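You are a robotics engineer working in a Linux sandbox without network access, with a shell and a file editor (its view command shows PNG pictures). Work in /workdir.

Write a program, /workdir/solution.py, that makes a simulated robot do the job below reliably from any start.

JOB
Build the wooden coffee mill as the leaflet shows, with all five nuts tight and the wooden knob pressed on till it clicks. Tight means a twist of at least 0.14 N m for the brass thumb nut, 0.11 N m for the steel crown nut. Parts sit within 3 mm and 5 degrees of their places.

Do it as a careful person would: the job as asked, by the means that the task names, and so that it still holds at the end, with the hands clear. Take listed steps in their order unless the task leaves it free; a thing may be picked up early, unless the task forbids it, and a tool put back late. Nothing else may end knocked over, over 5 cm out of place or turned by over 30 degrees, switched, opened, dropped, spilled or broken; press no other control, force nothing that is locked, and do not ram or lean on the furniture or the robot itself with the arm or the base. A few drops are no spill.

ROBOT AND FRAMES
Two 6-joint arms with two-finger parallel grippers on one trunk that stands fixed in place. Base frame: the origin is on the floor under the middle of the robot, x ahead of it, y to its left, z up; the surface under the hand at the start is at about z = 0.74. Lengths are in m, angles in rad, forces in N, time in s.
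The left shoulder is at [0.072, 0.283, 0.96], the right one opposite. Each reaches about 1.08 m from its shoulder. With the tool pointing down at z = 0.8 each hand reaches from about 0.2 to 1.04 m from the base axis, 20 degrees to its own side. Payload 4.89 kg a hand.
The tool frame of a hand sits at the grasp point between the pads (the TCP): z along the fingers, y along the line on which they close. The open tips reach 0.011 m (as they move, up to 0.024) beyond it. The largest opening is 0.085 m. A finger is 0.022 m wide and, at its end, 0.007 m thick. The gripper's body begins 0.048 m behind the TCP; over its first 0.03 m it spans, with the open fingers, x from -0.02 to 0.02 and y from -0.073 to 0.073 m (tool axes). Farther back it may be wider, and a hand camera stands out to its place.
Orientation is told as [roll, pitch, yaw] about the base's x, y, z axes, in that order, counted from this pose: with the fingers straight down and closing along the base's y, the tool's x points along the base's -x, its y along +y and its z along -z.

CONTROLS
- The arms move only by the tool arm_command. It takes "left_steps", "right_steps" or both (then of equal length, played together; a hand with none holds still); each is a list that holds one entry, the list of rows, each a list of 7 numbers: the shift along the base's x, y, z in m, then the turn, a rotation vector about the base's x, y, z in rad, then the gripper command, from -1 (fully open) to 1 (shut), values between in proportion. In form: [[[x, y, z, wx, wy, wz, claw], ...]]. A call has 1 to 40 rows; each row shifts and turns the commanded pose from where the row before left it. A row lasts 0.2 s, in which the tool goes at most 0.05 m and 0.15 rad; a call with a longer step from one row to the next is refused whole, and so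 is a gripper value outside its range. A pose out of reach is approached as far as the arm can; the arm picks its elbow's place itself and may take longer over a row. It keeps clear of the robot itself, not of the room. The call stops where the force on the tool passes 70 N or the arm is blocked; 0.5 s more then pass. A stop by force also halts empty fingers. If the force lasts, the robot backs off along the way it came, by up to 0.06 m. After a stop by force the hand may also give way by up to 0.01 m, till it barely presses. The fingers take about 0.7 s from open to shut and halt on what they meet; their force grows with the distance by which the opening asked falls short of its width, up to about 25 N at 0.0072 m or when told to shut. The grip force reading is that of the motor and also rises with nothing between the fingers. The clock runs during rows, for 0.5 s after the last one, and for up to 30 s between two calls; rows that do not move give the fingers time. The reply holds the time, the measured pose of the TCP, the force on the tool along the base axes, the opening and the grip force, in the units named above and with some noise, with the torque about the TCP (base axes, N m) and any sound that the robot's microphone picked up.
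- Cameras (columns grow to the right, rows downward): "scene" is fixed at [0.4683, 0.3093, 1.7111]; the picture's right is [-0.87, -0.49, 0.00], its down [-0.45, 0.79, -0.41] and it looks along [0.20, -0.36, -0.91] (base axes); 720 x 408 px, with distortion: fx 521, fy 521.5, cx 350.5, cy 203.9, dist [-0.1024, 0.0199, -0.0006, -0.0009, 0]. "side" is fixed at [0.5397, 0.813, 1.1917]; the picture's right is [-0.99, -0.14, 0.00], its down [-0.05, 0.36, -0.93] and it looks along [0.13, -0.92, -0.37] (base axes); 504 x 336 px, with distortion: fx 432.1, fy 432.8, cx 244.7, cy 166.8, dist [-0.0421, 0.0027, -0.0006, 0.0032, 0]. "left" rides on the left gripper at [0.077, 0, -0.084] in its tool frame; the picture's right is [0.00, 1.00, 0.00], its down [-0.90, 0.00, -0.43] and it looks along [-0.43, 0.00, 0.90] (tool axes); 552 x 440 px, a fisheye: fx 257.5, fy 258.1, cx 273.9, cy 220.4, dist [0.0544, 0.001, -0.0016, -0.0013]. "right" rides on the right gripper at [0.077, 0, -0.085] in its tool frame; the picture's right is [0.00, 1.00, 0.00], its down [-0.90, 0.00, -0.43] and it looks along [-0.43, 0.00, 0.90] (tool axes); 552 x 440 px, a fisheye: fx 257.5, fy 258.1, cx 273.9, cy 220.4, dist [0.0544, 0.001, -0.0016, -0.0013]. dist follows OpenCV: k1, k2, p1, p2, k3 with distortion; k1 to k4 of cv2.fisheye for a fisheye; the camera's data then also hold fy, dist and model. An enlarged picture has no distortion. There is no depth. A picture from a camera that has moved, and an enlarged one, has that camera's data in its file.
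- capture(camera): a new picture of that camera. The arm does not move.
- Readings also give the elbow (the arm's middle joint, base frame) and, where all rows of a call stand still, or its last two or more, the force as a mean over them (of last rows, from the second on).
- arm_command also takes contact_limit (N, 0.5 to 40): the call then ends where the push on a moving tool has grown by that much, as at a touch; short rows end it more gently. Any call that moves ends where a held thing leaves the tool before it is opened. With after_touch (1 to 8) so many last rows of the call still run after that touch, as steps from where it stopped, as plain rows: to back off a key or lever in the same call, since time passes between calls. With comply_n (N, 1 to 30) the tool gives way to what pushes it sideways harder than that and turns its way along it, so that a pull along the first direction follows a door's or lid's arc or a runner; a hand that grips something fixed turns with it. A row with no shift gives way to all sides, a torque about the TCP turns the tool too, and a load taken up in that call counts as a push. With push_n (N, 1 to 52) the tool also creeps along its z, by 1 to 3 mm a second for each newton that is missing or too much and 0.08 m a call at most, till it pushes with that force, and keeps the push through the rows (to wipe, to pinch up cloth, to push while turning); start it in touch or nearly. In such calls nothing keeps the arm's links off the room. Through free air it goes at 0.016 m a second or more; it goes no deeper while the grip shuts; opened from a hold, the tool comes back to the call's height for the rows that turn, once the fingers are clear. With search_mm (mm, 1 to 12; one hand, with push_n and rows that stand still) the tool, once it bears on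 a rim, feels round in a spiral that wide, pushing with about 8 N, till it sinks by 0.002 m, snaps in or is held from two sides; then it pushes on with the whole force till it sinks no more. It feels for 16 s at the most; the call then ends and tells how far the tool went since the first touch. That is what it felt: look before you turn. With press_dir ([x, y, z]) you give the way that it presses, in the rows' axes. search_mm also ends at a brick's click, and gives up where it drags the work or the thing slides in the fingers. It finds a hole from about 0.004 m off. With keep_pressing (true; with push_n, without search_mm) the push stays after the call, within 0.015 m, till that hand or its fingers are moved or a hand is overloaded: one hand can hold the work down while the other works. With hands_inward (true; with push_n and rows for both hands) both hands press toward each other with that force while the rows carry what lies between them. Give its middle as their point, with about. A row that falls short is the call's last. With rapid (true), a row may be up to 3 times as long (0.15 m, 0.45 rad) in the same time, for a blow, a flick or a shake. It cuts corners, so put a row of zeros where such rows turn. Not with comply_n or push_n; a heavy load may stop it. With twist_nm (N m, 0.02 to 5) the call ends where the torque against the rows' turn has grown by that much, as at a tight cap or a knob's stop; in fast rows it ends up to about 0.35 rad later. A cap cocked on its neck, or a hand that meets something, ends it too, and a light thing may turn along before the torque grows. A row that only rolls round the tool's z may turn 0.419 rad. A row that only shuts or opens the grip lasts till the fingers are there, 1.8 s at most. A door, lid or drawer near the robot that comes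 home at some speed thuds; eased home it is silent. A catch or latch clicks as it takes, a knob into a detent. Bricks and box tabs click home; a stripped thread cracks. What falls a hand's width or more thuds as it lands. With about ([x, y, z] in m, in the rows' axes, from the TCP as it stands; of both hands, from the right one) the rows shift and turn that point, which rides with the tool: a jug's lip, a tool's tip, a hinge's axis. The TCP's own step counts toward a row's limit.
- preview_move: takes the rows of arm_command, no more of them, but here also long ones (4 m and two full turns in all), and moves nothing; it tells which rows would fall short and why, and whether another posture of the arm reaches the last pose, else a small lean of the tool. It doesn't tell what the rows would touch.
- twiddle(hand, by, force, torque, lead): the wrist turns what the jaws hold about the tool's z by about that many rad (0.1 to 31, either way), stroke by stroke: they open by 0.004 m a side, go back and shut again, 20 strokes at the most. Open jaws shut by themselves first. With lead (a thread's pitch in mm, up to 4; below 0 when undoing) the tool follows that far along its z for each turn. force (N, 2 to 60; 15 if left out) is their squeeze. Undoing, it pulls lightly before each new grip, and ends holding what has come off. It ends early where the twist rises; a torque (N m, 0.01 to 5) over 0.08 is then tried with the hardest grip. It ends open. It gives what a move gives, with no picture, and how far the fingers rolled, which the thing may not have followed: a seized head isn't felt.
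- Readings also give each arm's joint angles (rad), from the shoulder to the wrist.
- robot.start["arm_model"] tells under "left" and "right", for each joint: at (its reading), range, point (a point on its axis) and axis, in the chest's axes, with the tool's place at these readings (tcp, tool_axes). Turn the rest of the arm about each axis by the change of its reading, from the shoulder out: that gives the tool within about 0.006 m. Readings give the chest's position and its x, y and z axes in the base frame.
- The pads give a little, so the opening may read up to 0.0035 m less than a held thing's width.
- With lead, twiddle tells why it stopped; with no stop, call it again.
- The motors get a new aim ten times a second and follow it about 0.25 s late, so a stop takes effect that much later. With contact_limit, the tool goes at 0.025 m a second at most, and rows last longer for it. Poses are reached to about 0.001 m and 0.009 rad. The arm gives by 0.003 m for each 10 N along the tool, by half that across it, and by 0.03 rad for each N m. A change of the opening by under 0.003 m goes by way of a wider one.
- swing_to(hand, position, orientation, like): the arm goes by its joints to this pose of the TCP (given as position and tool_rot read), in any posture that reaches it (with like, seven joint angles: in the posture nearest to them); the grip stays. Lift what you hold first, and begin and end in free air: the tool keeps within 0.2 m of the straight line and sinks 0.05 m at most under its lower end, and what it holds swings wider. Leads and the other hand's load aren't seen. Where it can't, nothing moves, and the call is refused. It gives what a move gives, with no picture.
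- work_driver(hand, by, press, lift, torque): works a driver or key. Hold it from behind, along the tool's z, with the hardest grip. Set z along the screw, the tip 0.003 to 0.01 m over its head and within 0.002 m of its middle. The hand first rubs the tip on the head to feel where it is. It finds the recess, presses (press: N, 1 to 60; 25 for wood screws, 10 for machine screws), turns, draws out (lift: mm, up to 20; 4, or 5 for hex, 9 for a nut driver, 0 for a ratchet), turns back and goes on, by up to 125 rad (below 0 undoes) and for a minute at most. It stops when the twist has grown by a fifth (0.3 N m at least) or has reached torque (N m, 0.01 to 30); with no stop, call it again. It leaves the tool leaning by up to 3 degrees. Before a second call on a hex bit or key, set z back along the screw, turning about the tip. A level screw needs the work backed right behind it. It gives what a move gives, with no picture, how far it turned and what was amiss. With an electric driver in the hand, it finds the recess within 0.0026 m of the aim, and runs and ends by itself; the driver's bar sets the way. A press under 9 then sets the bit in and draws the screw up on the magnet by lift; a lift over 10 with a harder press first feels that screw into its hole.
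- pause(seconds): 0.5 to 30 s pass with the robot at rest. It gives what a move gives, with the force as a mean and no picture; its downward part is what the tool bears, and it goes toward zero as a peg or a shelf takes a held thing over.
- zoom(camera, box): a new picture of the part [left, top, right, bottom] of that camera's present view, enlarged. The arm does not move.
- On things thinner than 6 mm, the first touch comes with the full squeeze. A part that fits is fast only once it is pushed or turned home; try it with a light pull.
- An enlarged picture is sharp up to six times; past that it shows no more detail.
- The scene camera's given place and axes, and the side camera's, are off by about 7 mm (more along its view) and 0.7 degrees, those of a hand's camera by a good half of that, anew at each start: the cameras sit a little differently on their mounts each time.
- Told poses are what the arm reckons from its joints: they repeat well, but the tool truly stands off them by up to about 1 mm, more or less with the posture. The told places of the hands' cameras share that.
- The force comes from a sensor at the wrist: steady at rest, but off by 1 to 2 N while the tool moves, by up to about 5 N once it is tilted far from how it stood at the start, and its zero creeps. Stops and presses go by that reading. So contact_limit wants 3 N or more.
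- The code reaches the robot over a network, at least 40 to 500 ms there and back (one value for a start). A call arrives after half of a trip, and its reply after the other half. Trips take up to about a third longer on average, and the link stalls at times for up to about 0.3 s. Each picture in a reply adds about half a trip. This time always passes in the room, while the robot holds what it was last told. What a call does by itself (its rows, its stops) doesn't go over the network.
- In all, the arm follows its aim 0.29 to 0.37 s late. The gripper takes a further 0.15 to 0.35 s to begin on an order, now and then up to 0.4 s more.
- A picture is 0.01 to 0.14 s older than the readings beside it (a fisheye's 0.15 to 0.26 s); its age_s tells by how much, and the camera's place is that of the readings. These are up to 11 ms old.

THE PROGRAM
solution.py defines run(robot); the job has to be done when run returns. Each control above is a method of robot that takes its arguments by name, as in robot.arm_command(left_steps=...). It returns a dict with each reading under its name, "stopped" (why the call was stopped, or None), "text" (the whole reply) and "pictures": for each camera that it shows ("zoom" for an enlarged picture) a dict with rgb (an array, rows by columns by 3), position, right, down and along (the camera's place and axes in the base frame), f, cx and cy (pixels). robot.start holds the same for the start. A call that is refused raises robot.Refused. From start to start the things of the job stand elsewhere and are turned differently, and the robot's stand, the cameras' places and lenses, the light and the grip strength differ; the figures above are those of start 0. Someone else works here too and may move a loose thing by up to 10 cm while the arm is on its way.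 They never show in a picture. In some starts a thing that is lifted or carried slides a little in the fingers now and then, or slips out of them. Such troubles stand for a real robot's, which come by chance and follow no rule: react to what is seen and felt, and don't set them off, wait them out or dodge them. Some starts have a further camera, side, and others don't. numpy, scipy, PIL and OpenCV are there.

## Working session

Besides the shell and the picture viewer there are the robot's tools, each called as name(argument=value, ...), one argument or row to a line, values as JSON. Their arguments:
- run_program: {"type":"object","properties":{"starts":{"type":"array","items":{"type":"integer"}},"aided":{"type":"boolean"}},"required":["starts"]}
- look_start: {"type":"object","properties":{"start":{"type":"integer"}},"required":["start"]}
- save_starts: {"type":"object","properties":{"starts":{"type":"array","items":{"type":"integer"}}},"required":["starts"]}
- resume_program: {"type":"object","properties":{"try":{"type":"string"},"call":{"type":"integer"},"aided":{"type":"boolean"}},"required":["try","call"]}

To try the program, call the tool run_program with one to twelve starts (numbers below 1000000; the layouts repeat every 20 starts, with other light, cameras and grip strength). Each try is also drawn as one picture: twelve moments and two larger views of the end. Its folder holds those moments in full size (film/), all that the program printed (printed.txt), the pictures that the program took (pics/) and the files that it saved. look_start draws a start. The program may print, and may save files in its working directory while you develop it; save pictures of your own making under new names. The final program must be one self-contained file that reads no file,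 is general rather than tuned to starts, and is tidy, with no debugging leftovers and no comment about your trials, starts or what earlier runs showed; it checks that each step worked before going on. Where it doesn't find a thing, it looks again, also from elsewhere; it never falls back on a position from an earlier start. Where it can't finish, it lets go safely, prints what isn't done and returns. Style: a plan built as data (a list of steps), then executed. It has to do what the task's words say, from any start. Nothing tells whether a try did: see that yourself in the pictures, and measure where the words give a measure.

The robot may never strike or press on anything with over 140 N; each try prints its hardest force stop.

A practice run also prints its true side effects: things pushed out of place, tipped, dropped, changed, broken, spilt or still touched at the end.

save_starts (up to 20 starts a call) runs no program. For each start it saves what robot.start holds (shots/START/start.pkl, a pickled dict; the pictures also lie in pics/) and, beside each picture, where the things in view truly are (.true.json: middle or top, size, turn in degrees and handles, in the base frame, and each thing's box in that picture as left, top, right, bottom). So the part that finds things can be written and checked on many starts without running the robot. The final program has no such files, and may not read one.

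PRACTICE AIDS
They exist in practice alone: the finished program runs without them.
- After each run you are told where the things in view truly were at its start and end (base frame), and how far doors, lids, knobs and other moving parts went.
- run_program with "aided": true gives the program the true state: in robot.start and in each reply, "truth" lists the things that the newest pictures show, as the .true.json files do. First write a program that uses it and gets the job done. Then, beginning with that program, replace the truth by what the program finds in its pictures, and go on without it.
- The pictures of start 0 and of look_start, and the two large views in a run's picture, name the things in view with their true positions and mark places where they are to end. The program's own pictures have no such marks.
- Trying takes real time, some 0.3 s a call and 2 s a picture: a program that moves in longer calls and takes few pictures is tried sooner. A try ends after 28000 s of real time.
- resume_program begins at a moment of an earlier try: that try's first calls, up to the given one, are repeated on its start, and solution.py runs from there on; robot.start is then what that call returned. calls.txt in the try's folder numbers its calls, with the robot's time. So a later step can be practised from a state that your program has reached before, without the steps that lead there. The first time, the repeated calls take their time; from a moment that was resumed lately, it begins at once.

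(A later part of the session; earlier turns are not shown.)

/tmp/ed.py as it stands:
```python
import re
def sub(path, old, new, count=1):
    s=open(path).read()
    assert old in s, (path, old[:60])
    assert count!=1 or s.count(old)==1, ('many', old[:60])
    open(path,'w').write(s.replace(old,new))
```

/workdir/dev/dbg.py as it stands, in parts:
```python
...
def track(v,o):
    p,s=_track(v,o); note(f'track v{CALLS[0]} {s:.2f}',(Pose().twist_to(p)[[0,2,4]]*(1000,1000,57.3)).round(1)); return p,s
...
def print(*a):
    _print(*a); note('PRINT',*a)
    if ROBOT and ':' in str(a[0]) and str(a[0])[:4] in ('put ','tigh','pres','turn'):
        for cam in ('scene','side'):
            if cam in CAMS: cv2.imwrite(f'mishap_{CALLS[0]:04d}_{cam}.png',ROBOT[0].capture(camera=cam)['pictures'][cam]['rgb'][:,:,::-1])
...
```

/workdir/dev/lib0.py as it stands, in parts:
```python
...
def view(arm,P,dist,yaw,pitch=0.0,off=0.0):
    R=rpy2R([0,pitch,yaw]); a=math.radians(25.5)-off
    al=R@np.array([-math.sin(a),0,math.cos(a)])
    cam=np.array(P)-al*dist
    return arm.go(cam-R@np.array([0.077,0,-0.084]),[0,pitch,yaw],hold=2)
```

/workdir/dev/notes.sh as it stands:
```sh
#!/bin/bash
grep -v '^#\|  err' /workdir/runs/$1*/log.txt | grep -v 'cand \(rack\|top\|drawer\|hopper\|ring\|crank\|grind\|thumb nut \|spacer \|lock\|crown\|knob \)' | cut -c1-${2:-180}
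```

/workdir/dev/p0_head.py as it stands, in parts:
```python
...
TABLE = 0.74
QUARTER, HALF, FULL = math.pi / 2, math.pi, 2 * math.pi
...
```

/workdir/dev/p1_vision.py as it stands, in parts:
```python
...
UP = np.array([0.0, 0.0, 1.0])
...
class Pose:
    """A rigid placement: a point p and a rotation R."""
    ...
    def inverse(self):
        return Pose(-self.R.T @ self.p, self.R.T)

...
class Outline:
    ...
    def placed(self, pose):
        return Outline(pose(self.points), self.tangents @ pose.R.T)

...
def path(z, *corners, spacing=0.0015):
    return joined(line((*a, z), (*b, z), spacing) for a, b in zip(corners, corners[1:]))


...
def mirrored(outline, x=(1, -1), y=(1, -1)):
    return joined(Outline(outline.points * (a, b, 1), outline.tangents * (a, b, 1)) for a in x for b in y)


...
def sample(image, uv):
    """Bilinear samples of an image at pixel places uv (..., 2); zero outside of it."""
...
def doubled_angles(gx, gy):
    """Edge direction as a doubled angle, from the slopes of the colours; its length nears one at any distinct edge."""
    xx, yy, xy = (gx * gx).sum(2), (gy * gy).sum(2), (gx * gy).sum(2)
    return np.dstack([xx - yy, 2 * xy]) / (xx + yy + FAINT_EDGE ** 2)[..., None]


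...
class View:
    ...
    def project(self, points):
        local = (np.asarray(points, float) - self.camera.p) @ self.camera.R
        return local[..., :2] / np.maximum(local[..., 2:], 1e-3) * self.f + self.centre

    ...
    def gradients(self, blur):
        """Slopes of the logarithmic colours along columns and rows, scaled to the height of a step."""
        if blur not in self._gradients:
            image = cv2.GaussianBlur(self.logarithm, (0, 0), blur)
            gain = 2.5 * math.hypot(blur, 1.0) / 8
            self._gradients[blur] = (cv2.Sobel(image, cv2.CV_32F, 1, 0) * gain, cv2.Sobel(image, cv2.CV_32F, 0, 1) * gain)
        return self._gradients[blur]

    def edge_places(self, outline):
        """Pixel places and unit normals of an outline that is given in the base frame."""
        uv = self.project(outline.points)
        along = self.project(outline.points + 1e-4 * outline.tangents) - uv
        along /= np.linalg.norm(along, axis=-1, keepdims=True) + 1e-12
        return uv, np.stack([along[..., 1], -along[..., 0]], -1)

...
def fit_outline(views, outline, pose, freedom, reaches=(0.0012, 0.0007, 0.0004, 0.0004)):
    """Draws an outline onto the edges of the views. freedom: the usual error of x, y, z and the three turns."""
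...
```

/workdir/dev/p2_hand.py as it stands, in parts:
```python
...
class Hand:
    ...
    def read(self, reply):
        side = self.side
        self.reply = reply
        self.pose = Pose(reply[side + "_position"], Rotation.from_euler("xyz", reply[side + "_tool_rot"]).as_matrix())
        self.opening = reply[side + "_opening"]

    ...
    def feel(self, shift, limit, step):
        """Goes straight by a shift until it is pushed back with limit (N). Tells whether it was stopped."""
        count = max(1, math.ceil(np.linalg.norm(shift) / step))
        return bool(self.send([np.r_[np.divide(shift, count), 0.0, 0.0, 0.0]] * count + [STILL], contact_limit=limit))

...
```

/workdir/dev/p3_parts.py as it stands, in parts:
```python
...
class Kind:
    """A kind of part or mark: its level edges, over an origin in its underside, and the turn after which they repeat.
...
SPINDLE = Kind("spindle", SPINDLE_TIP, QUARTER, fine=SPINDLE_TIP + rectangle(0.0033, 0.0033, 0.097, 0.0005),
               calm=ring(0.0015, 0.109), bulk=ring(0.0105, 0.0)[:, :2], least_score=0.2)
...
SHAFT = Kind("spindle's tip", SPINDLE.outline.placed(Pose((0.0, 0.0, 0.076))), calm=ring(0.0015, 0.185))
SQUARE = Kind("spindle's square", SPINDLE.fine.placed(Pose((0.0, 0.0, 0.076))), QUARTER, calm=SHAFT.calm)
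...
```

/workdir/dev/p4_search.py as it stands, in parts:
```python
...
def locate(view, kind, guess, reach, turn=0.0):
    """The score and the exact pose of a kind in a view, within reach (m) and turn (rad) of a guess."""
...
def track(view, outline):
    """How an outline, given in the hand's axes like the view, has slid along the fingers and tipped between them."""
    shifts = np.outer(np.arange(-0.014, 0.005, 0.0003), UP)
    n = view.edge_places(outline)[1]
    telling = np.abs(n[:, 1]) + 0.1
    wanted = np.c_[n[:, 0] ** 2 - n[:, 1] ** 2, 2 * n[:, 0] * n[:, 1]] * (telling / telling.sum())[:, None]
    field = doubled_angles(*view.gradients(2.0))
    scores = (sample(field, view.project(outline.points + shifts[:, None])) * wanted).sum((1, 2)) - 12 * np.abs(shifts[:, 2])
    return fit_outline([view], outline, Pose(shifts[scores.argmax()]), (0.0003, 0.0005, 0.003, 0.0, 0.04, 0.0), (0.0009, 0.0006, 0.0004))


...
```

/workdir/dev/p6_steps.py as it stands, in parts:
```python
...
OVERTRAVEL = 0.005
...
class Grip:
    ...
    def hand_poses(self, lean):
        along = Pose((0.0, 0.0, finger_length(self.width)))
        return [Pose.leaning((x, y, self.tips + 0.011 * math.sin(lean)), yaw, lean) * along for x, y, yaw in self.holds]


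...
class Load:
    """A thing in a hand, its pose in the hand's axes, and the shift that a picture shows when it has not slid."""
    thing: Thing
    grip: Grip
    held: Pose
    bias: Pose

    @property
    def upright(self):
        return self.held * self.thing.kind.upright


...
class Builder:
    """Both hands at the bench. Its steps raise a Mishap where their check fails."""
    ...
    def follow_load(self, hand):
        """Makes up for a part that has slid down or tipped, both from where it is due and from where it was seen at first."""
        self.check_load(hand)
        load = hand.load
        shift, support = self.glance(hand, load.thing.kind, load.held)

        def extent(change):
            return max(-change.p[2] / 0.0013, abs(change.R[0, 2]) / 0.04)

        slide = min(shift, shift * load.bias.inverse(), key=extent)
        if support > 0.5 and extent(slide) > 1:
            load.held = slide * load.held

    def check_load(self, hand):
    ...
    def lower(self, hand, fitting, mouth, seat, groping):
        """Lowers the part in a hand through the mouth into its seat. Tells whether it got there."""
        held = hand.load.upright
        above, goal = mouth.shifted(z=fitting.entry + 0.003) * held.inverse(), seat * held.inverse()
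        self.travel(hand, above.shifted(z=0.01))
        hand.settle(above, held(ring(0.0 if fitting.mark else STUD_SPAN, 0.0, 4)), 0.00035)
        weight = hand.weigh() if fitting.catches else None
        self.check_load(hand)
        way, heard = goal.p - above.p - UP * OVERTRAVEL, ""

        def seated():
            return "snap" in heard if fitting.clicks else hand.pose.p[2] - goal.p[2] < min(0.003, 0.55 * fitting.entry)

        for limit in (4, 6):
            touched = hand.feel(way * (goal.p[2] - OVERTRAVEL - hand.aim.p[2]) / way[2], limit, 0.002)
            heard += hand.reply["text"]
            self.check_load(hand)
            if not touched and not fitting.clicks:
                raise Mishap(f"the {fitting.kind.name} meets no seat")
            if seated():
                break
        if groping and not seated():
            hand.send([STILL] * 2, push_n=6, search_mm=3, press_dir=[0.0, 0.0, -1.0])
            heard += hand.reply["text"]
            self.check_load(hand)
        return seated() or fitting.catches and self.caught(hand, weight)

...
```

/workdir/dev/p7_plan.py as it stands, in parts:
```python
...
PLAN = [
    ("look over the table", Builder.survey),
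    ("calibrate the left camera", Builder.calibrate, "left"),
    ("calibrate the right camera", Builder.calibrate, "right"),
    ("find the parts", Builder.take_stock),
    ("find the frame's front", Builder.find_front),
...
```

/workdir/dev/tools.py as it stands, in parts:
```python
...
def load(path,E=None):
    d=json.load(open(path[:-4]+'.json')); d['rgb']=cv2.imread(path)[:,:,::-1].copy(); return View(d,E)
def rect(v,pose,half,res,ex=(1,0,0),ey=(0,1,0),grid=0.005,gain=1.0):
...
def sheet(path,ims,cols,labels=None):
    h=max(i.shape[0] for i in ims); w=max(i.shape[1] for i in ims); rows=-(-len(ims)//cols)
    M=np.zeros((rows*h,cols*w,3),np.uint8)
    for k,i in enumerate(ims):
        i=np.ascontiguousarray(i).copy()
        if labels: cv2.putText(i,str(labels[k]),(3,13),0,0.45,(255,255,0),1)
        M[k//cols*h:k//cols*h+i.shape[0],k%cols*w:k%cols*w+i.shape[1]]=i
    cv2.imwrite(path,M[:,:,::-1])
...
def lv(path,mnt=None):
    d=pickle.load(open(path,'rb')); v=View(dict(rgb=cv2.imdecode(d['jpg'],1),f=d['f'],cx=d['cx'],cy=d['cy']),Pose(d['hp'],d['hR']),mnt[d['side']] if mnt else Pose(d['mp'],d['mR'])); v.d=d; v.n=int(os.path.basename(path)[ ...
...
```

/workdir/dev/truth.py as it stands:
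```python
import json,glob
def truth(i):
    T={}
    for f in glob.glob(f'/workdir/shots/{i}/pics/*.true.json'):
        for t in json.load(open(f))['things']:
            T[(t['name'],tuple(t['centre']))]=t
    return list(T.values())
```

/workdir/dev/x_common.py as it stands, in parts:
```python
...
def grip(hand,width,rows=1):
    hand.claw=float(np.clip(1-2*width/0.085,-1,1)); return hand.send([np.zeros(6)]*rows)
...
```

```bash
cd /workdir; dev/notes.sh 036_start36 200 | grep -v "cand " | awk '/===== 10 /,/===== 11 /; /===== 20 /,/===== 21 /; /===== 25 /,/===== 31 /' | cut -c1-170; grep "=====" runs/036_start36/log.txt | awk '{printf "%s:%s ", $2, $(NF-1)}'
```

```text
   ===== 10 put the top plate on real 470 04:39:15
   choose top plate left w 0.0435 lean 0.00 crowd 0.2 rolls -1.25 0.29 seat [0.709 0.055 0.824] [0. 0. 1.]
   locate top plate v179 score 0.96 at [0.8472 0.0639] yaw 2.7 moved [0.2 1.4] -0.6
   choose top plate left w 0.0435 lean 0.00 crowd 0.2 rolls -1.27 0.29 seat [0.709 0.055 0.824] [0. 0. 1.]
   PRINT put the top plate on: the fingers came down on something
   choose top plate left w 0.0435 lean 0.00 crowd 1.0 rolls 0.26 0.29 seat [0.708 0.053 0.824] [0. 0. 1.]
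   locate top plate v209 score 0.92 at [0.8751 0.0525] yaw 1.9 moved [1.1 0.5] 0.2
   choose top plate left w 0.0435 lean 0.00 crowd 1.0 rolls 0.27 0.29 seat [0.708 0.053 0.824] [0. 0. 1.]
   track v215 0.81 [ 0.1 -0.1  0.1]
   PRINT put the top plate on: the left hand was stopped: stopped in row 8 (left hand): the held thing left the tool; the commanded pose is now the measured one
   locate top plate v245 score 0.96 at [0.8716 0.0617] yaw 86.6 moved [0.6 0.7] -0.3
   choose top plate left w 0.0435 lean 0.00 crowd 1.0 rolls 0.17 0.29 seat [0.708 0.054 0.824] [0. 0. 1.]
   locate top plate v247 score 0.95 at [0.8713 0.0615] yaw 86.6 moved [-0.3 -0.1] -0.0
   choose top plate left w 0.0435 lean 0.00 crowd 1.0 rolls 0.17 0.29 seat [0.708 0.054 0.824] [0. 0. 1.]
   track v252 0.70 [ 0.5  0.  -0. ]
   locate posts v255 score 0.53 at [0.7092 0.0543] yaw 0.1 moved [1.2 0.5] 0.1
   track v256 0.71 [ 0.5 -0.1  0.1]
   LOWER top plate False off [ 0.   0.1 23.4]
   locate posts v271 score 0.52 at [0.7088 0.0544] yaw 0.1 moved [-0.4  0.1] 0.0
   track v272 0.69 [ 0.5 -0.1  0.1]
   LOWER top plate True off [-0.   0.3 -0. ]
   ===== 11 put thumb nut 1 on its stud real 747 04:43:52
   ===== 20 put the spindle in real 1564 04:57:29
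   choose spindle left w 0.007 lean 0.00 crowd 0.0 rolls -0.04 0.33 seat [0.71  0.054 0.816] [0. 0. 1.]
   locate rack v562 score 0.82 at [0.7855 0.2655] yaw -99.4 moved [ 3.  -2.5] -0.1
   locate spindle v564 score 0.44 at [0.8243 0.1901] yaw -99.4 moved [ 0.4 -1.1] 0.0
   locate spindle v564 score 0.47 at [0.8243 0.1901] yaw -99.4 moved [ 0.5 -0.6] 0.0
   locate spindle v564 score 0.44 at [0.8243 0.1901] yaw -99.4 moved [ 0.5 -0.1] 0.0
   locate spindle v564 score 0.46 at [0.8243 0.1901] yaw -99.4 moved [0.6 0.4] 0.0
   locate spindle v564 score 0.43 at [0.8243 0.1901] yaw -99.4 moved [0.7 0.9] 0.0
   choose spindle left w 0.007 lean 0.00 crowd 0.0 rolls -0.04 0.33 seat [0.71  0.054 0.816] [0. 0. 1.]
   track v570 0.74 [ 0.  -0.1  0.3]
   locate mill v573 score 0.49 at [0.7101 0.0542] yaw -90.2 moved [-0.   0.4] 0.2
   locate burr's flange v574 score 0.58 at [0.7102 0.0548] yaw 0.2 moved [0.1 0.6] 0.0
   track v575 0.68 [-0.  -9.9  0.4]
   PRINT SLIDE spindle 575 [-0.2  0.2 -9.8  0.   0.1  0. ]
   PRINT put the spindle in: the spindle meets no seat
   choose spindle left w 0.007 lean 0.00 crowd 0.0 rolls -0.04 0.33 seat [0.71  0.054 0.816] [0. 0. 1.]
   locate rack v613 score 0.81 at [0.7857 0.2656] yaw -99.4 moved [1.7 0.6] -0.1
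   locate spindle v615 score 0.46 at [0.8237 0.1903] yaw -99.4 moved [-0.3 -1.1] 0.0
   locate spindle v615 score 0.47 at [0.8237 0.1903] yaw -99.4 moved [-0.2 -0.6] 0.0
   locate spindle v615 score 0.43 at [0.8237 0.1903] yaw -99.4 moved [-0.2 -0.1] 0.0
   locate spindle v615 score 0.47 at [0.8237 0.1903] yaw -99.4 moved [-0.1  0.4] 0.0
   locate spindle v615 score 0.45 at [0.8237 0.1903] yaw -99.4 moved [-0.   0.9] 0.0
   choose spindle left w 0.007 lean 0.00 crowd 0.0 rolls -0.04 0.33 seat [0.71  0.054 0.816] [0. 0. 1.]
   track v620 0.73 [-0.   0.1  0.9]
   locate mill v623 score 0.46 at [0.7102 0.0543] yaw -90.2 moved [0.5 0.6] 0.3
   locate burr's flange v624 score 0.58 at [0.7101 0.055 ] yaw 0.3 moved [-0.   0.6] 0.0
   track v625 0.71 [ -0.  -12.    0.6]
   PRINT SLIDE spindle 625 [ -1.2   0.  -12.    0.    0.6   0. ]
   PRINT put the spindle in: the spindle meets no seat
   locate rack v667 score 0.82 at [0.7856 0.2655] yaw -99.5 moved [ 1.6 -1. ] -0.1
   locate spindle v669 score 0.48 at [0.8245 0.1899] yaw -99.5 moved [ 0.7 -1.2] 0.0
   locate spindle v669 score 0.42 at [0.8245 0.1899] yaw -99.5 moved [ 0.8 -0.7] 0.0
   locate spindle v669 score 0.47 at [0.8245 0.1899] yaw -99.5 moved [ 0.8 -0.3] 0.0
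   locate spindle v669 score 0.44 at [0.8245 0.1899] yaw -99.5 moved [0.9 0.2] 0.0
   locate spindle v669 score 0.46 at [0.8245 0.1899] yaw -99.5 moved [1.  0.7] 0.0
   choose spindle left w 0.007 lean 0.00 crowd 0.0 rolls -0.04 0.33 seat [0.71  0.054 0.816] [0. 0. 1.]
   locate rack v671 score 0.85 at [0.7858 0.2658] yaw -99.4 moved [0.3 0.3] 0.0
   locate spindle v673 score 0.42 at [0.8246 0.1903] yaw -99.4 moved [-0.4 -0.9] 0.0
   locate spindle v673 score 0.45 at [0.8246 0.1903] yaw -99.4 moved [-0.3 -0.4] 0.0
   locate spindle v673 score 0.44 at [0.8246 0.1903] yaw -99.4 moved [-0.3  0. ] 0.0
   locate spindle v673 score 0.46 at [0.8246 0.1903] yaw -99.4 moved [-0.2  0.5] 0.0
   locate spindle v673 score 0.45 at [0.8246 0.1903] yaw -99.4 moved [-0.1  1. ] 0.0
   choose spindle left w 0.007 lean 0.00 crowd 0.0 rolls -0.04 0.33 seat [0.71  0.054 0.816] [0. 0. 1.]
   track v678 0.78 [0. 0. 1.]
   locate mill v681 score 0.46 at [0.7099 0.0544] yaw -90.2 moved [0.3 0.6] 0.3
   locate burr's flange v682 score 0.58 at [0.71   0.0551] yaw 0.3 moved [0.1 0.6] 0.0
   track v683 0.73 [-0.  -0.   1.3]
   LOWER spindle True off [ 0.3  0.1 -0.1]
   ===== 21 put the hopper on real 2013 05:04:59
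   ===== 25 put the crank on real 2348 05:10:34
   choose crank right w 0.02 lean 0.00 crowd 0.0 rolls -2.01 -2.03 seat [0.71  0.053 0.903] [0. 0. 1.]
   locate crank v773 score 0.68 at [ 0.6296 -0.1184] yaw -99.7 moved [0.1 0.6] -0.6
   choose crank right w 0.02 lean 0.00 crowd 0.0 rolls -2.02 -2.03 seat [0.71  0.053 0.903] [0. 0. 1.]
   track v779 0.80 [ 0.  -0.4  0.3]
   locate mill v782 score 0.49 at [0.7098 0.0536] yaw -90.4 moved [-0.4  0.2] -0.0
   locate spindle's square v783 score 0.35 at [0.7103 0.0537] yaw -106.9 moved [0.5 0.1] -16.8
   track v784 0.84 [ 0.1 -0.4  0.3]
   LOWER crank False off [-0.   0.6  9.1]
   locate mill v796 score 0.48 at [0.7099 0.0537] yaw -90.3 moved [0.1 0.1] 0.1
   locate spindle's square v797 score 0.31 at [0.7101 0.0539] yaw -86.9 moved [-0.3  0.2] 19.8
   track v798 0.81 [ 0.1 -0.3  0.5]
   LOWER crank True off [ 0.4  0.3 -0.7]
   ===== 26 put the crown nut on real 2478 05:12:43
   choose crown nut right w 0.0235 lean 0.00 crowd 0.0 rolls -0.01 0.06 seat [0.71  0.054 0.921] [0. 0. 1.]
   locate crown nut v806 score 0.71 at [0.5764 0.0452] yaw 0.0 moved [-0.6  1.2] 0.0
   choose crown nut right w 0.0235 lean 0.00 crowd 0.0 rolls -0.02 0.06 seat [0.71  0.054 0.921] [0. 0. 1.]
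   track v811 0.67 [-0.   2.1  0.1]
   locate mill v814 score 0.43 at [0.71   0.0533] yaw -90.4 moved [ 0.2 -0.3] -0.1
   locate spindle's thread v815 score 0.51 at [0.7104 0.053 ] yaw 29.6 moved [ 0.4 -0.3] 0.0
   track v816 0.68 [-0.   1.9 -0.4]
   LOWER crown nut True off [-0.1 -0.2 -0. ]
   ===== 27 tighten the crown nut real 2548 05:13:53
   locate mill v829 score 0.43 at [0.7103 0.0545] yaw -90.2 moved [0.2 1.2] 0.1
   locate crown nut on the spindle v830 score 0.52 at [0.7108 0.0533] yaw 29.8 moved [ 0.2 -0.9] 0.0
   locate crank's arm v831 score 0.58 at [0.7099 0.0578] yaw -87.6 moved [-0.6  3. ] -0.8
   screwed 38.2
   ===== 28 press the knob on real 2899 05:19:45
   choose knob right w 0.0255 lean 0.00 crowd 0.0 rolls -0.08 -0.08 seat [ 0.713 -0.01   0.905] [0. 0. 1.]
   locate knob v882 score 0.62 at [ 0.6949 -0.2373] yaw 0.0 moved [-0.1 -0.3] 0.0
   choose knob right w 0.0255 lean 0.00 crowd 0.0 rolls -0.08 -0.08 seat [ 0.713 -0.01   0.905] [0. 0. 1.]
   track v889 0.76 [0.  2.1 0.2]
   locate mill v892 score 0.45 at [0.7101 0.0521] yaw -90.4 moved [-0.1 -2.4] -0.2
   locate crank's pin v893 score 0.62 at [ 0.7139 -0.0133] yaw 17.2 moved [ 1.  -0.7] 0.0
   track v894 0.81 [-0.   1.4 -1.3]
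   LOWER knob True off [ 0.3  0.5 -0.8]
   ===== 29 turn the crank to the side real 2963 05:20:49
   locate mill v903 score 0.45 at [0.71   0.0537] yaw -90.4 moved [-0.1  1.6] 0.0
   locate crown nut on the spindle v904 score 0.48 at [0.7115 0.0514] yaw 29.6 moved [ 1. -2.] 0.0
   locate crank's arm v905 score 0.52 at [0.7113 0.0573] yaw -86.9 moved [1.  3.3] 0.8
   locate mill v919 score 0.45 at [0.71   0.0535] yaw -90.3 moved [-0.  -0.2] 0.1
   locate crown nut on the spindle v920 score 0.51 at [0.7106 0.0533] yaw 29.7 moved [0.2 0.1] 0.0
   locate crank's arm v921 score 0.48 at [0.7119 0.0546] yaw -95.5 moved [1.6 0.8] -5.2
   locate mill v937 score 0.44 at [0.7101 0.0538] yaw -90.4 moved [0.1 0.2] -0.1
   locate crown nut on the spindle v938 score 0.49 at [0.7103 0.0535] yaw 29.6 moved [-0.2  0.1] 0.0
   locate crank's arm v939 score 0.55 at [0.7105 0.0586] yaw -88.0 moved [0.2 4.6] 2.4
   ===== 30 stand clear real 3052 05:22:18
   PRINT drawer:l-0.1 panel:l-0.1 panel:l0.2 panel:l0.1 rail:l0.0 plate:l23.4! plate:l-0.0 nut:l-0.2 (39.9) nut:l0.0 (38.2) nut:r-0.1 (37.9) nut:l-0.1 (38.1) burr:r0.0 sp
   PRINT real 3056 s, calls 940, sim 2106.7 05:22:21
0:0 1:63 2:103 3:135 4:158 5:180 6:235 7:298 8:359 9:413 10:470 11:747 12:790 13:978 14:1018 15:1140 16:1173 17:1321 18:1356 19:1518 20:1564 21:2013 22:2097 23:2188 24:2272 25:2348 26:2478 27:2548 28:2899 29:2963 30:3052 
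```

View /workdir/runs/036_start36/film.png

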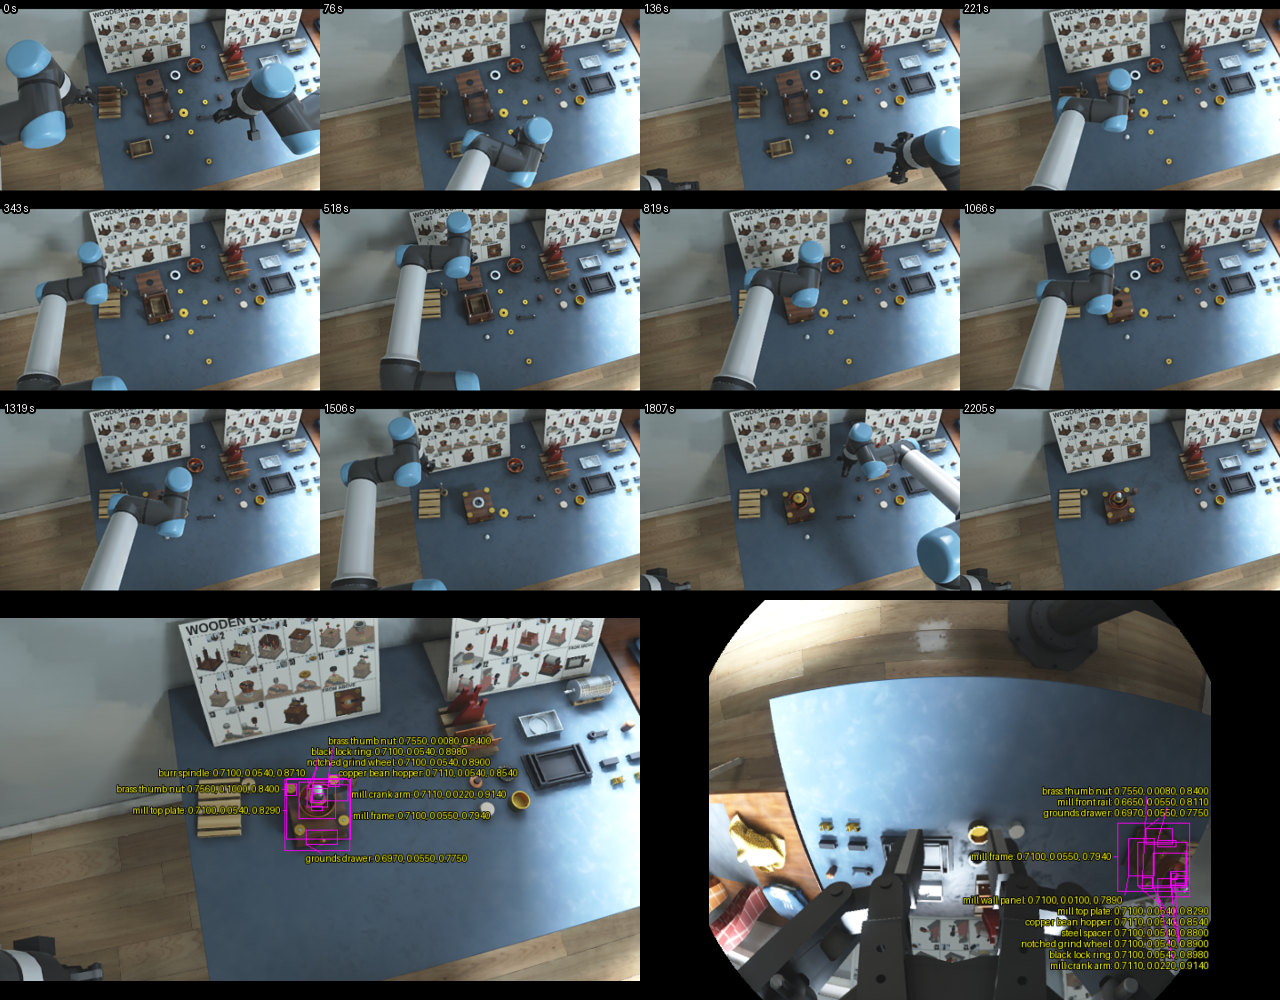

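```bash
cd /workdir; cat > /tmp/t7.py <<'EOF'
exec(open('/workdir/dev/tools.py').read())
ims=[];L=[]
for n in (570,575,625,683,783,797):
    v=lv(f'/workdir/runs/036_start36/v{n:04d}.pkl'); print(n,v.rgb.shape,v.d['opening'])
    ims.append(cv2.resize(v.rgb[::-1,::-1],(520,520))); L.append(n)
sheet('/workdir/my/m.png',ims,3,L)
EOF
python3 /tmp/t7.py; grep -n "^#\(57[6-9]\|58[0-9]\) " runs/036_start36/log.txt | cut -c1-210
```

```text
570 (552, 552, 3) 0.0068
575 (552, 552, 3) 0.0068
625 (552, 552, 3) 0.0068
683 (552, 552, 3) 0.0068
783 (552, 552, 3) 0.0202
797 (552, 552, 3) 0.0202
1171:#576 s20 t=1420.2 (4.2s) arm_command left  p=[0.7095, 0.0551, 0.9764] r=[-0.004, 0.003, -0.005] F=[-0.7, -0.9, -0.9] T=[0.12, -0.11, 0.04] w=0.0068 g=20.4  
1173:#577 s20 t=1421.5 (1.9s) arm_command left  p=[0.7097, 0.0551, 0.9665] r=[-0.003, 0.004, 0.003] F=[-0.1, -0.2, -0.4] T=[0.05, 0.0, 0.05] w=0.0068 g=19.7  
1175:#578 s20 t=1423.2 (2.6s) arm_command left  p=[0.7107, 0.0548, 0.9659] r=[-0.003, 0.004, 0.003] F=[-0.7, -0.4, -0.9] T=[0.06, -0.13, 0.03] w=0.0068 g=19.8  
1177:#579 s20 t=1427.9 (6.9s) arm_command left {'contact_limit': 4} p=[0.7103, 0.0549, 0.9316] r=[-0.003, 0.004, 0.003] F=[-0.8, -0.1, -1.2] T=[0.01, -0.14, 0.02] w=0.0068 g=19.6  
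1179:#580 s20 t=1429.4 (2.1s) arm_command left  p=[0.7103, 0.0549, 0.9317] r=[-0.003, 0.004, 0.003] F=[-0.84, -0.29, -1.25] T=[0.05, -0.16, 0.04] w=0.0068 g=19.7  
1182:#583 s20 t=1434.0 (6.3s) arm_command left  p=[0.8239, 0.1901, 0.9164] r=[-0.002, 0.005, -0.162] F=[0.0, 0.1, -0.6] T=[-0.01, -0.01, 0.05] w=0.0068 g=19.8  
1184:#584 s20 t=1435.3 (1.7s) arm_command left  p=[0.8241, 0.19, 0.9029] r=[-0.002, 0.005, -0.162] F=[-0.7, -0.4, -1.0] T=[0.04, -0.12, 0.04] w=0.0068 g=19.7  
1186:#585 s20 t=1437.0 (2.3s) arm_command left  p=[0.8242, 0.1901, 0.9026] r=[-0.002, 0.005, -0.162] F=[-0.6, -0.5, -1.1] T=[0.06, -0.09, 0.02] w=0.0068 g=19.5  
1188:#586 s20 t=1441.7 (7.0s) arm_command left {'contact_limit': 4} p=[0.8243, 0.1904, 0.869] r=[-0.002, 0.005, -0.162] F=[-0.1, -0.2, -0.9] T=[0.02, 0.0, 0.06] w=0.0068 g=19.5  
1190:#587 s20 t=1443.2 (2.0s) arm_command left  p=[0.8244, 0.1904, 0.8691] r=[-0.002, 0.005, -0.162] F=[0.33, -0.21, -0.24] T=[0.06, 0.06, 0.05] w=0.0202 g=0.0  
1192:#588 s20 t=1445.1 (1.9s) arm_command left  p=[0.8241, 0.1904, 0.8985] r=[-0.002, 0.005, -0.162] F=[-0.2, 0.4, -0.4] T=[-0.05, -0.04, 0.02] w=0.0202 g=0.1  
1194:#589 s20 t=1446.6 (1.3s) arm_command left  p=[0.8241, 0.1903, 0.8985] r=[-0.002, 0.005, -0.162] F=[-0.48, 0.17, -0.28] T=[-0.02, -0.06, 0.01] w=0.0281 g=0.0  
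```

View /workdir/my/m.png

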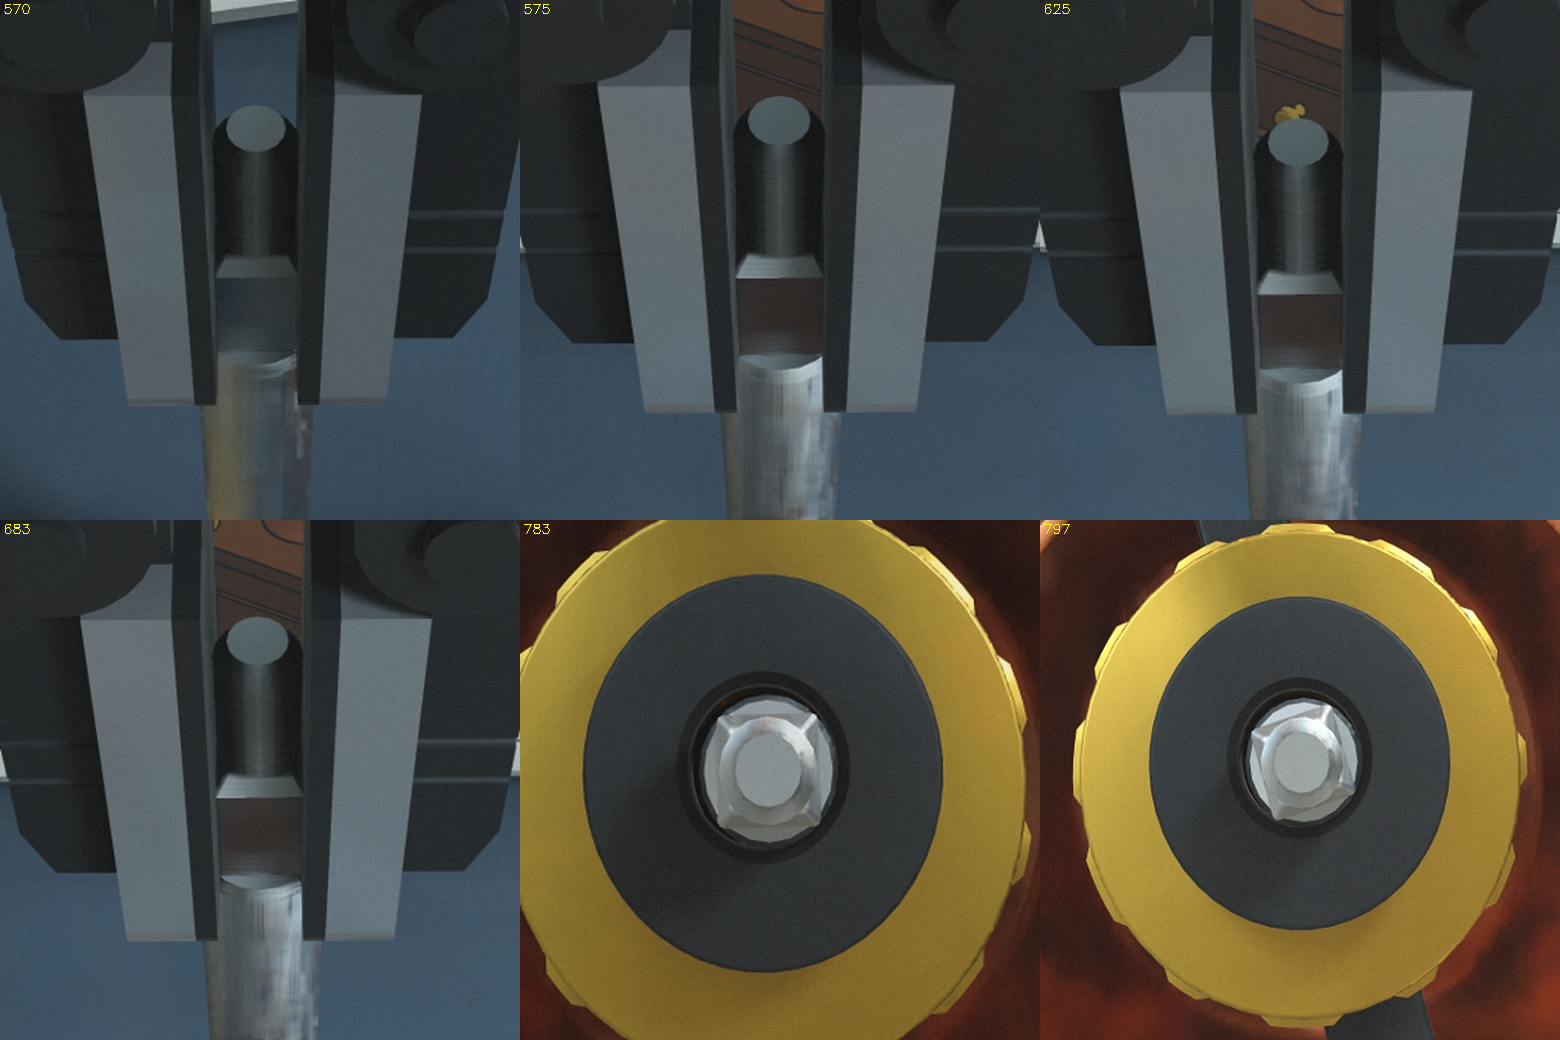

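```bash
cd /workdir; cat > /tmp/t8.py <<'EOF'
exec(open('/workdir/dev/tools.py').read())
import re
def track2(view, outline):
    shifts = np.outer(np.arange(-0.014, 0.005, 0.0003), UP)
    n = view.edge_places(outline)[1]
    telling = np.abs(n[:, 1]) + 0.1
    wanted = np.c_[n[:, 0] ** 2 - n[:, 1] ** 2, 2 * n[:, 0] * n[:, 1]] * (telling / telling.sum())[:, None]
    field = doubled_angles(*view.gradients(2.0))
    scores = (sample(field, view.project(outline.points + shifts[:, None])) * wanted).sum((1, 2)) - 12 * np.abs(shifts[:, 2])
    fits = [fit_outline([view], outline, Pose(shift), (0.0003, 0.0005, 0.003, 0.0, 0.04, 0.0), (0.0009, 0.0006, 0.0004)) for shift in (np.zeros(3), shifts[scores.argmax()])]
    return max(fits, key=lambda fit: fit[1] - PEN * abs(fit[0].p[2]))
cases=[]
for run in sorted(glob.glob('/workdir/runs/0[23]*')):
    if int(run.split('/')[-1][:3]) in (20,26,27,28,29,30,31,34,35) or not os.path.exists(run+'/log.txt'): continue
    lean=0;K=None
    for l in open(run+'/log.txt'):
        m=re.match(r'\s+===== (\d+) (.*?) real',l)
        if m: K=[s for s in PLAN if s[0]==m[2]]; K=K[0] if K else None
        m=re.match(r'\s+choose .* lean ([\d.]+)',l)
        if m: lean=float(m[1])
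        m=re.match(r'\s+track v(\d+) ([\d.]+) \[(.*)\]',l)
        if m and K and K[1] is Builder.mount and os.path.exists(f'{run}/v{int(m[1]):04d}.pkl'): cases.append((run,int(m[1]),K[2],lean))
print(len(cases))
from collections import defaultdict
res=defaultdict(list)
for run,n,f,lean in cases:
    v=lv(f'{run}/v{n:04d}.pkl'); v.camera=Pose(v.d['mp'],v.d['mR'])
    O=max((f.kind.fine.placed(h.inverse()) for h in f.grip.hand_poses(lean)),key=lambda o:track(v,o)[1])
    row=[]
    for d in (0,0.003,0.007):
        o=O.placed(Pose(UP*d))
        for fn,PEN in ((track,0),(track2,8),(track2,15)):
            p,s=fn(v,o); row.append((p.p[2]+d)*1000)
    res[f.kind.name].append(row)
    if abs(row[0])>2.6 or abs(row[1])>2.6: print(run[-11:],n,f.kind.name,np.round(row,1))
for k,r in res.items(): print(f'{k:12s}',len(r),(np.abs(np.array(r)-np.median(np.array(r)[:,0]))>1.6).sum(0), np.median(np.array(r)[:,0]).round(1))
EOF
python3 /tmp/t8.py; grep -h "spindle's square" runs/*/log.txt
```

```text
99
032_start20 591 crown nut [-12.6 -12.6   1.    1.3   1.3   1.3   1.4   1.4   1.4]
032_start20 602 crown nut [3.  3.  3.  3.  3.  3.  2.9 2.9 2.9]
036_start36 625 spindle [-11.6 -11.6  -0.4  -1.9  -1.9  -1.9  -2.   -2.   -2. ]
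drawer       8 [0 0 0 0 0 0 0 0 0] -0.3
wall panel   19 [1 1 1 1 1 1 1 1 1] 0.8
front rail   9 [2 2 2 1 1 1 1 1 1] -1.5
top plate    6 [0 0 0 0 0 0 0 0 0] 0.2
thumb nut    16 [0 0 0 0 2 2 2 2 2] -0.2
ring burr    4 [0 0 0 0 0 0 0 0 0] -0.9
spindle      8 [1 1 0 2 2 2 2 2 3] 0.9
hopper       4 [0 0 0 0 0 0 0 0 0] -0.6
spacer       4 [0 0 0 0 0 0 0 0 0] -1.1
grind wheel  4 [0 0 0 0 0 0 0 0 0] 0.4
lock ring    4 [0 0 0 0 0 0 0 0 0] -1.3
crank        5 [2 2 2 2 2 2 2 2 2] 1.0
crown nut    6 [1 1 0 0 0 0 0 0 0] 1.6
knob         2 [0 0 0 0 0 0 0 0 0] 1.0
   locate spindle's square v545 score 0.34 at [ 0.5675 -0.0835] yaw 86.9 moved [0.5 0.1] -3.1
   locate spindle's square v556 score 0.41 at [0.7204 0.0111] yaw -87.4 moved [0.5 0.1] 2.6
   locate spindle's square v783 score 0.35 at [0.7103 0.0537] yaw -106.9 moved [0.5 0.1] -16.8
   locate spindle's square v797 score 0.31 at [0.7101 0.0539] yaw -86.9 moved [-0.3  0.2] 19.8
```

```bash
cd /workdir; cat > /tmp/e6.py <<'EOF'
import sys; sys.path.insert(0,'/tmp')
from ed import sub
P='/workdir/dev/p6_steps.py'
sub('/workdir/dev/p4_search.py','''    return fit_outline([view], outline, Pose(shifts[scores.argmax()]), (0.0003, 0.0005, 0.003, 0.0, 0.04, 0.0), (0.0009, 0.0006, 0.0004))
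''','''    fits = [fit_outline([view], outline, start, (0.0003, 0.0005, 0.003, 0.0, 0.04, 0.0), (0.0009, 0.0006, 0.0004))
            for start in (Pose(), Pose(shifts[scores.argmax()]))]
    return max(fits, key=lambda fit: fit[1] - 15 * abs(fit[0].p[2]))
''')
sub(P,'''    """A thing in a hand, its pose in the hand's axes, and the shift that a picture shows when it has not slid."""
    thing: Thing
    grip: Grip
    held: Pose
    bias: Pose
''','''    """A thing in a hand and its pose in the hand's axes.

    bias is the shift that a picture shows when it has not slid, and slid how far it is thought to have slid down since.
    """
    thing: Thing
    grip: Grip
    held: Pose
    bias: Pose
    slid: float = 0.0
''')
sub(P,"            load.held = slide * load.held\n","            load.held, load.slid = slide * load.held, load.slid + max(0.0, -slide.p[2])\n")
sub(P,'''        way, heard = goal.p - above.p - UP * OVERTRAVEL, ""
''','''        end, heard = goal.p - UP * (OVERTRAVEL + hand.load.slid), ""
''')
sub(P,"touched = hand.feel(way * (goal.p[2] - OVERTRAVEL - hand.aim.p[2]) / way[2], limit, 0.002)","touched = hand.feel((end - above.p) * (end[2] - hand.aim.p[2]) / (end[2] - above.p[2]), limit, 0.002)")
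EOF
python3 /tmp/e6.py; cat > /tmp/t9.py <<'EOF'
exec(open('/workdir/dev/tools.py').read())
import re
def mk(a,b,z,sp,full=True):
    rid=mirrored(path(z,(a,a),(b,b),spacing=sp))
    return Kind('sq',(SPINDLE.fine+rid).placed(Pose((0,0,0.076))),QUARTER,calm=SHAFT.calm)
KS=[SQUARE,mk(0.0023,0.0034,0.097,0.0002),mk(0.0023,0.0034,0.097,0.0001)]
ims=[]
for run in sorted(glob.glob('/workdir/runs/0[123]*')):
    if not os.path.exists(run+'/log.txt'): continue
    for l in open(run+'/log.txt'):
        m=re.match(r"\s+locate spindle's (square|tip|thread) v(\d+) .* at \[(.*?)\]",l)
        if m and m[1]!='thread':
            v=lv(f'{run}/v{int(m[2]):04d}.pkl'); g=Pose((*map(float,m[3].split()),TABLE)); out=[]
            for K in KS:
                s,p=locate(v,K,g,0.003,QUARTER/2); out.append(f'{s:.2f} {math.degrees(p.yaw):6.1f}')
            print(run[-11:],m[1],m[2],' | '.join(out)); ims.append(rect(v,Pose(p.p+UP*0.173,p.R),0.007,0.00006,grid=0))
sheet('/workdir/my/m.png',ims,8)
EOF
python3 /tmp/t9.py
```

```text
024_start23 tip 474 0.38   -2.6 | 0.37   -2.5 | 0.34   -2.4
024_start23 tip 492 0.39   -2.8 | 0.37   -2.8 | 0.34   -2.7
024_start23 tip 509 0.28   -2.8 | 0.31   -2.8 | 0.31   -2.8
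024_start23 tip 527 0.36   -2.9 | 0.34   -3.1 | 0.32   -3.1
024_start23 square 545 0.34   -2.3 | 0.34   -2.9 | 0.36   -2.7
032_start20 tip 477 0.36   -2.4 | 0.34    3.0 | 0.33    3.0
032_start20 tip 496 0.36   -2.6 | 0.35   -2.8 | 0.31   -2.9
032_start20 tip 517 0.30   -2.8 | 0.31    2.8 | 0.34    2.8
032_start20 tip 535 0.37    2.9 | 0.36    2.9 | 0.34    2.8
032_start20 square 556 0.38    2.7 | 0.33    2.2 | 0.30   -1.8
036_start36 tip 700 0.41    3.2 | 0.41    3.4 | 0.38    3.4
036_start36 tip 719 0.41   -2.5 | 0.40    3.7 | 0.37    3.9
036_start36 tip 740 0.33   -2.7 | 0.34    3.2 | 0.34    3.2
036_start36 tip 761 0.36    3.0 | 0.34    3.2 | 0.32    3.3
036_start36 square 783 0.33  -13.8 | 0.32    3.3 | 0.30    3.4
036_start36 square 797 0.32    3.0 | 0.33    2.9 | 0.31    2.9
```

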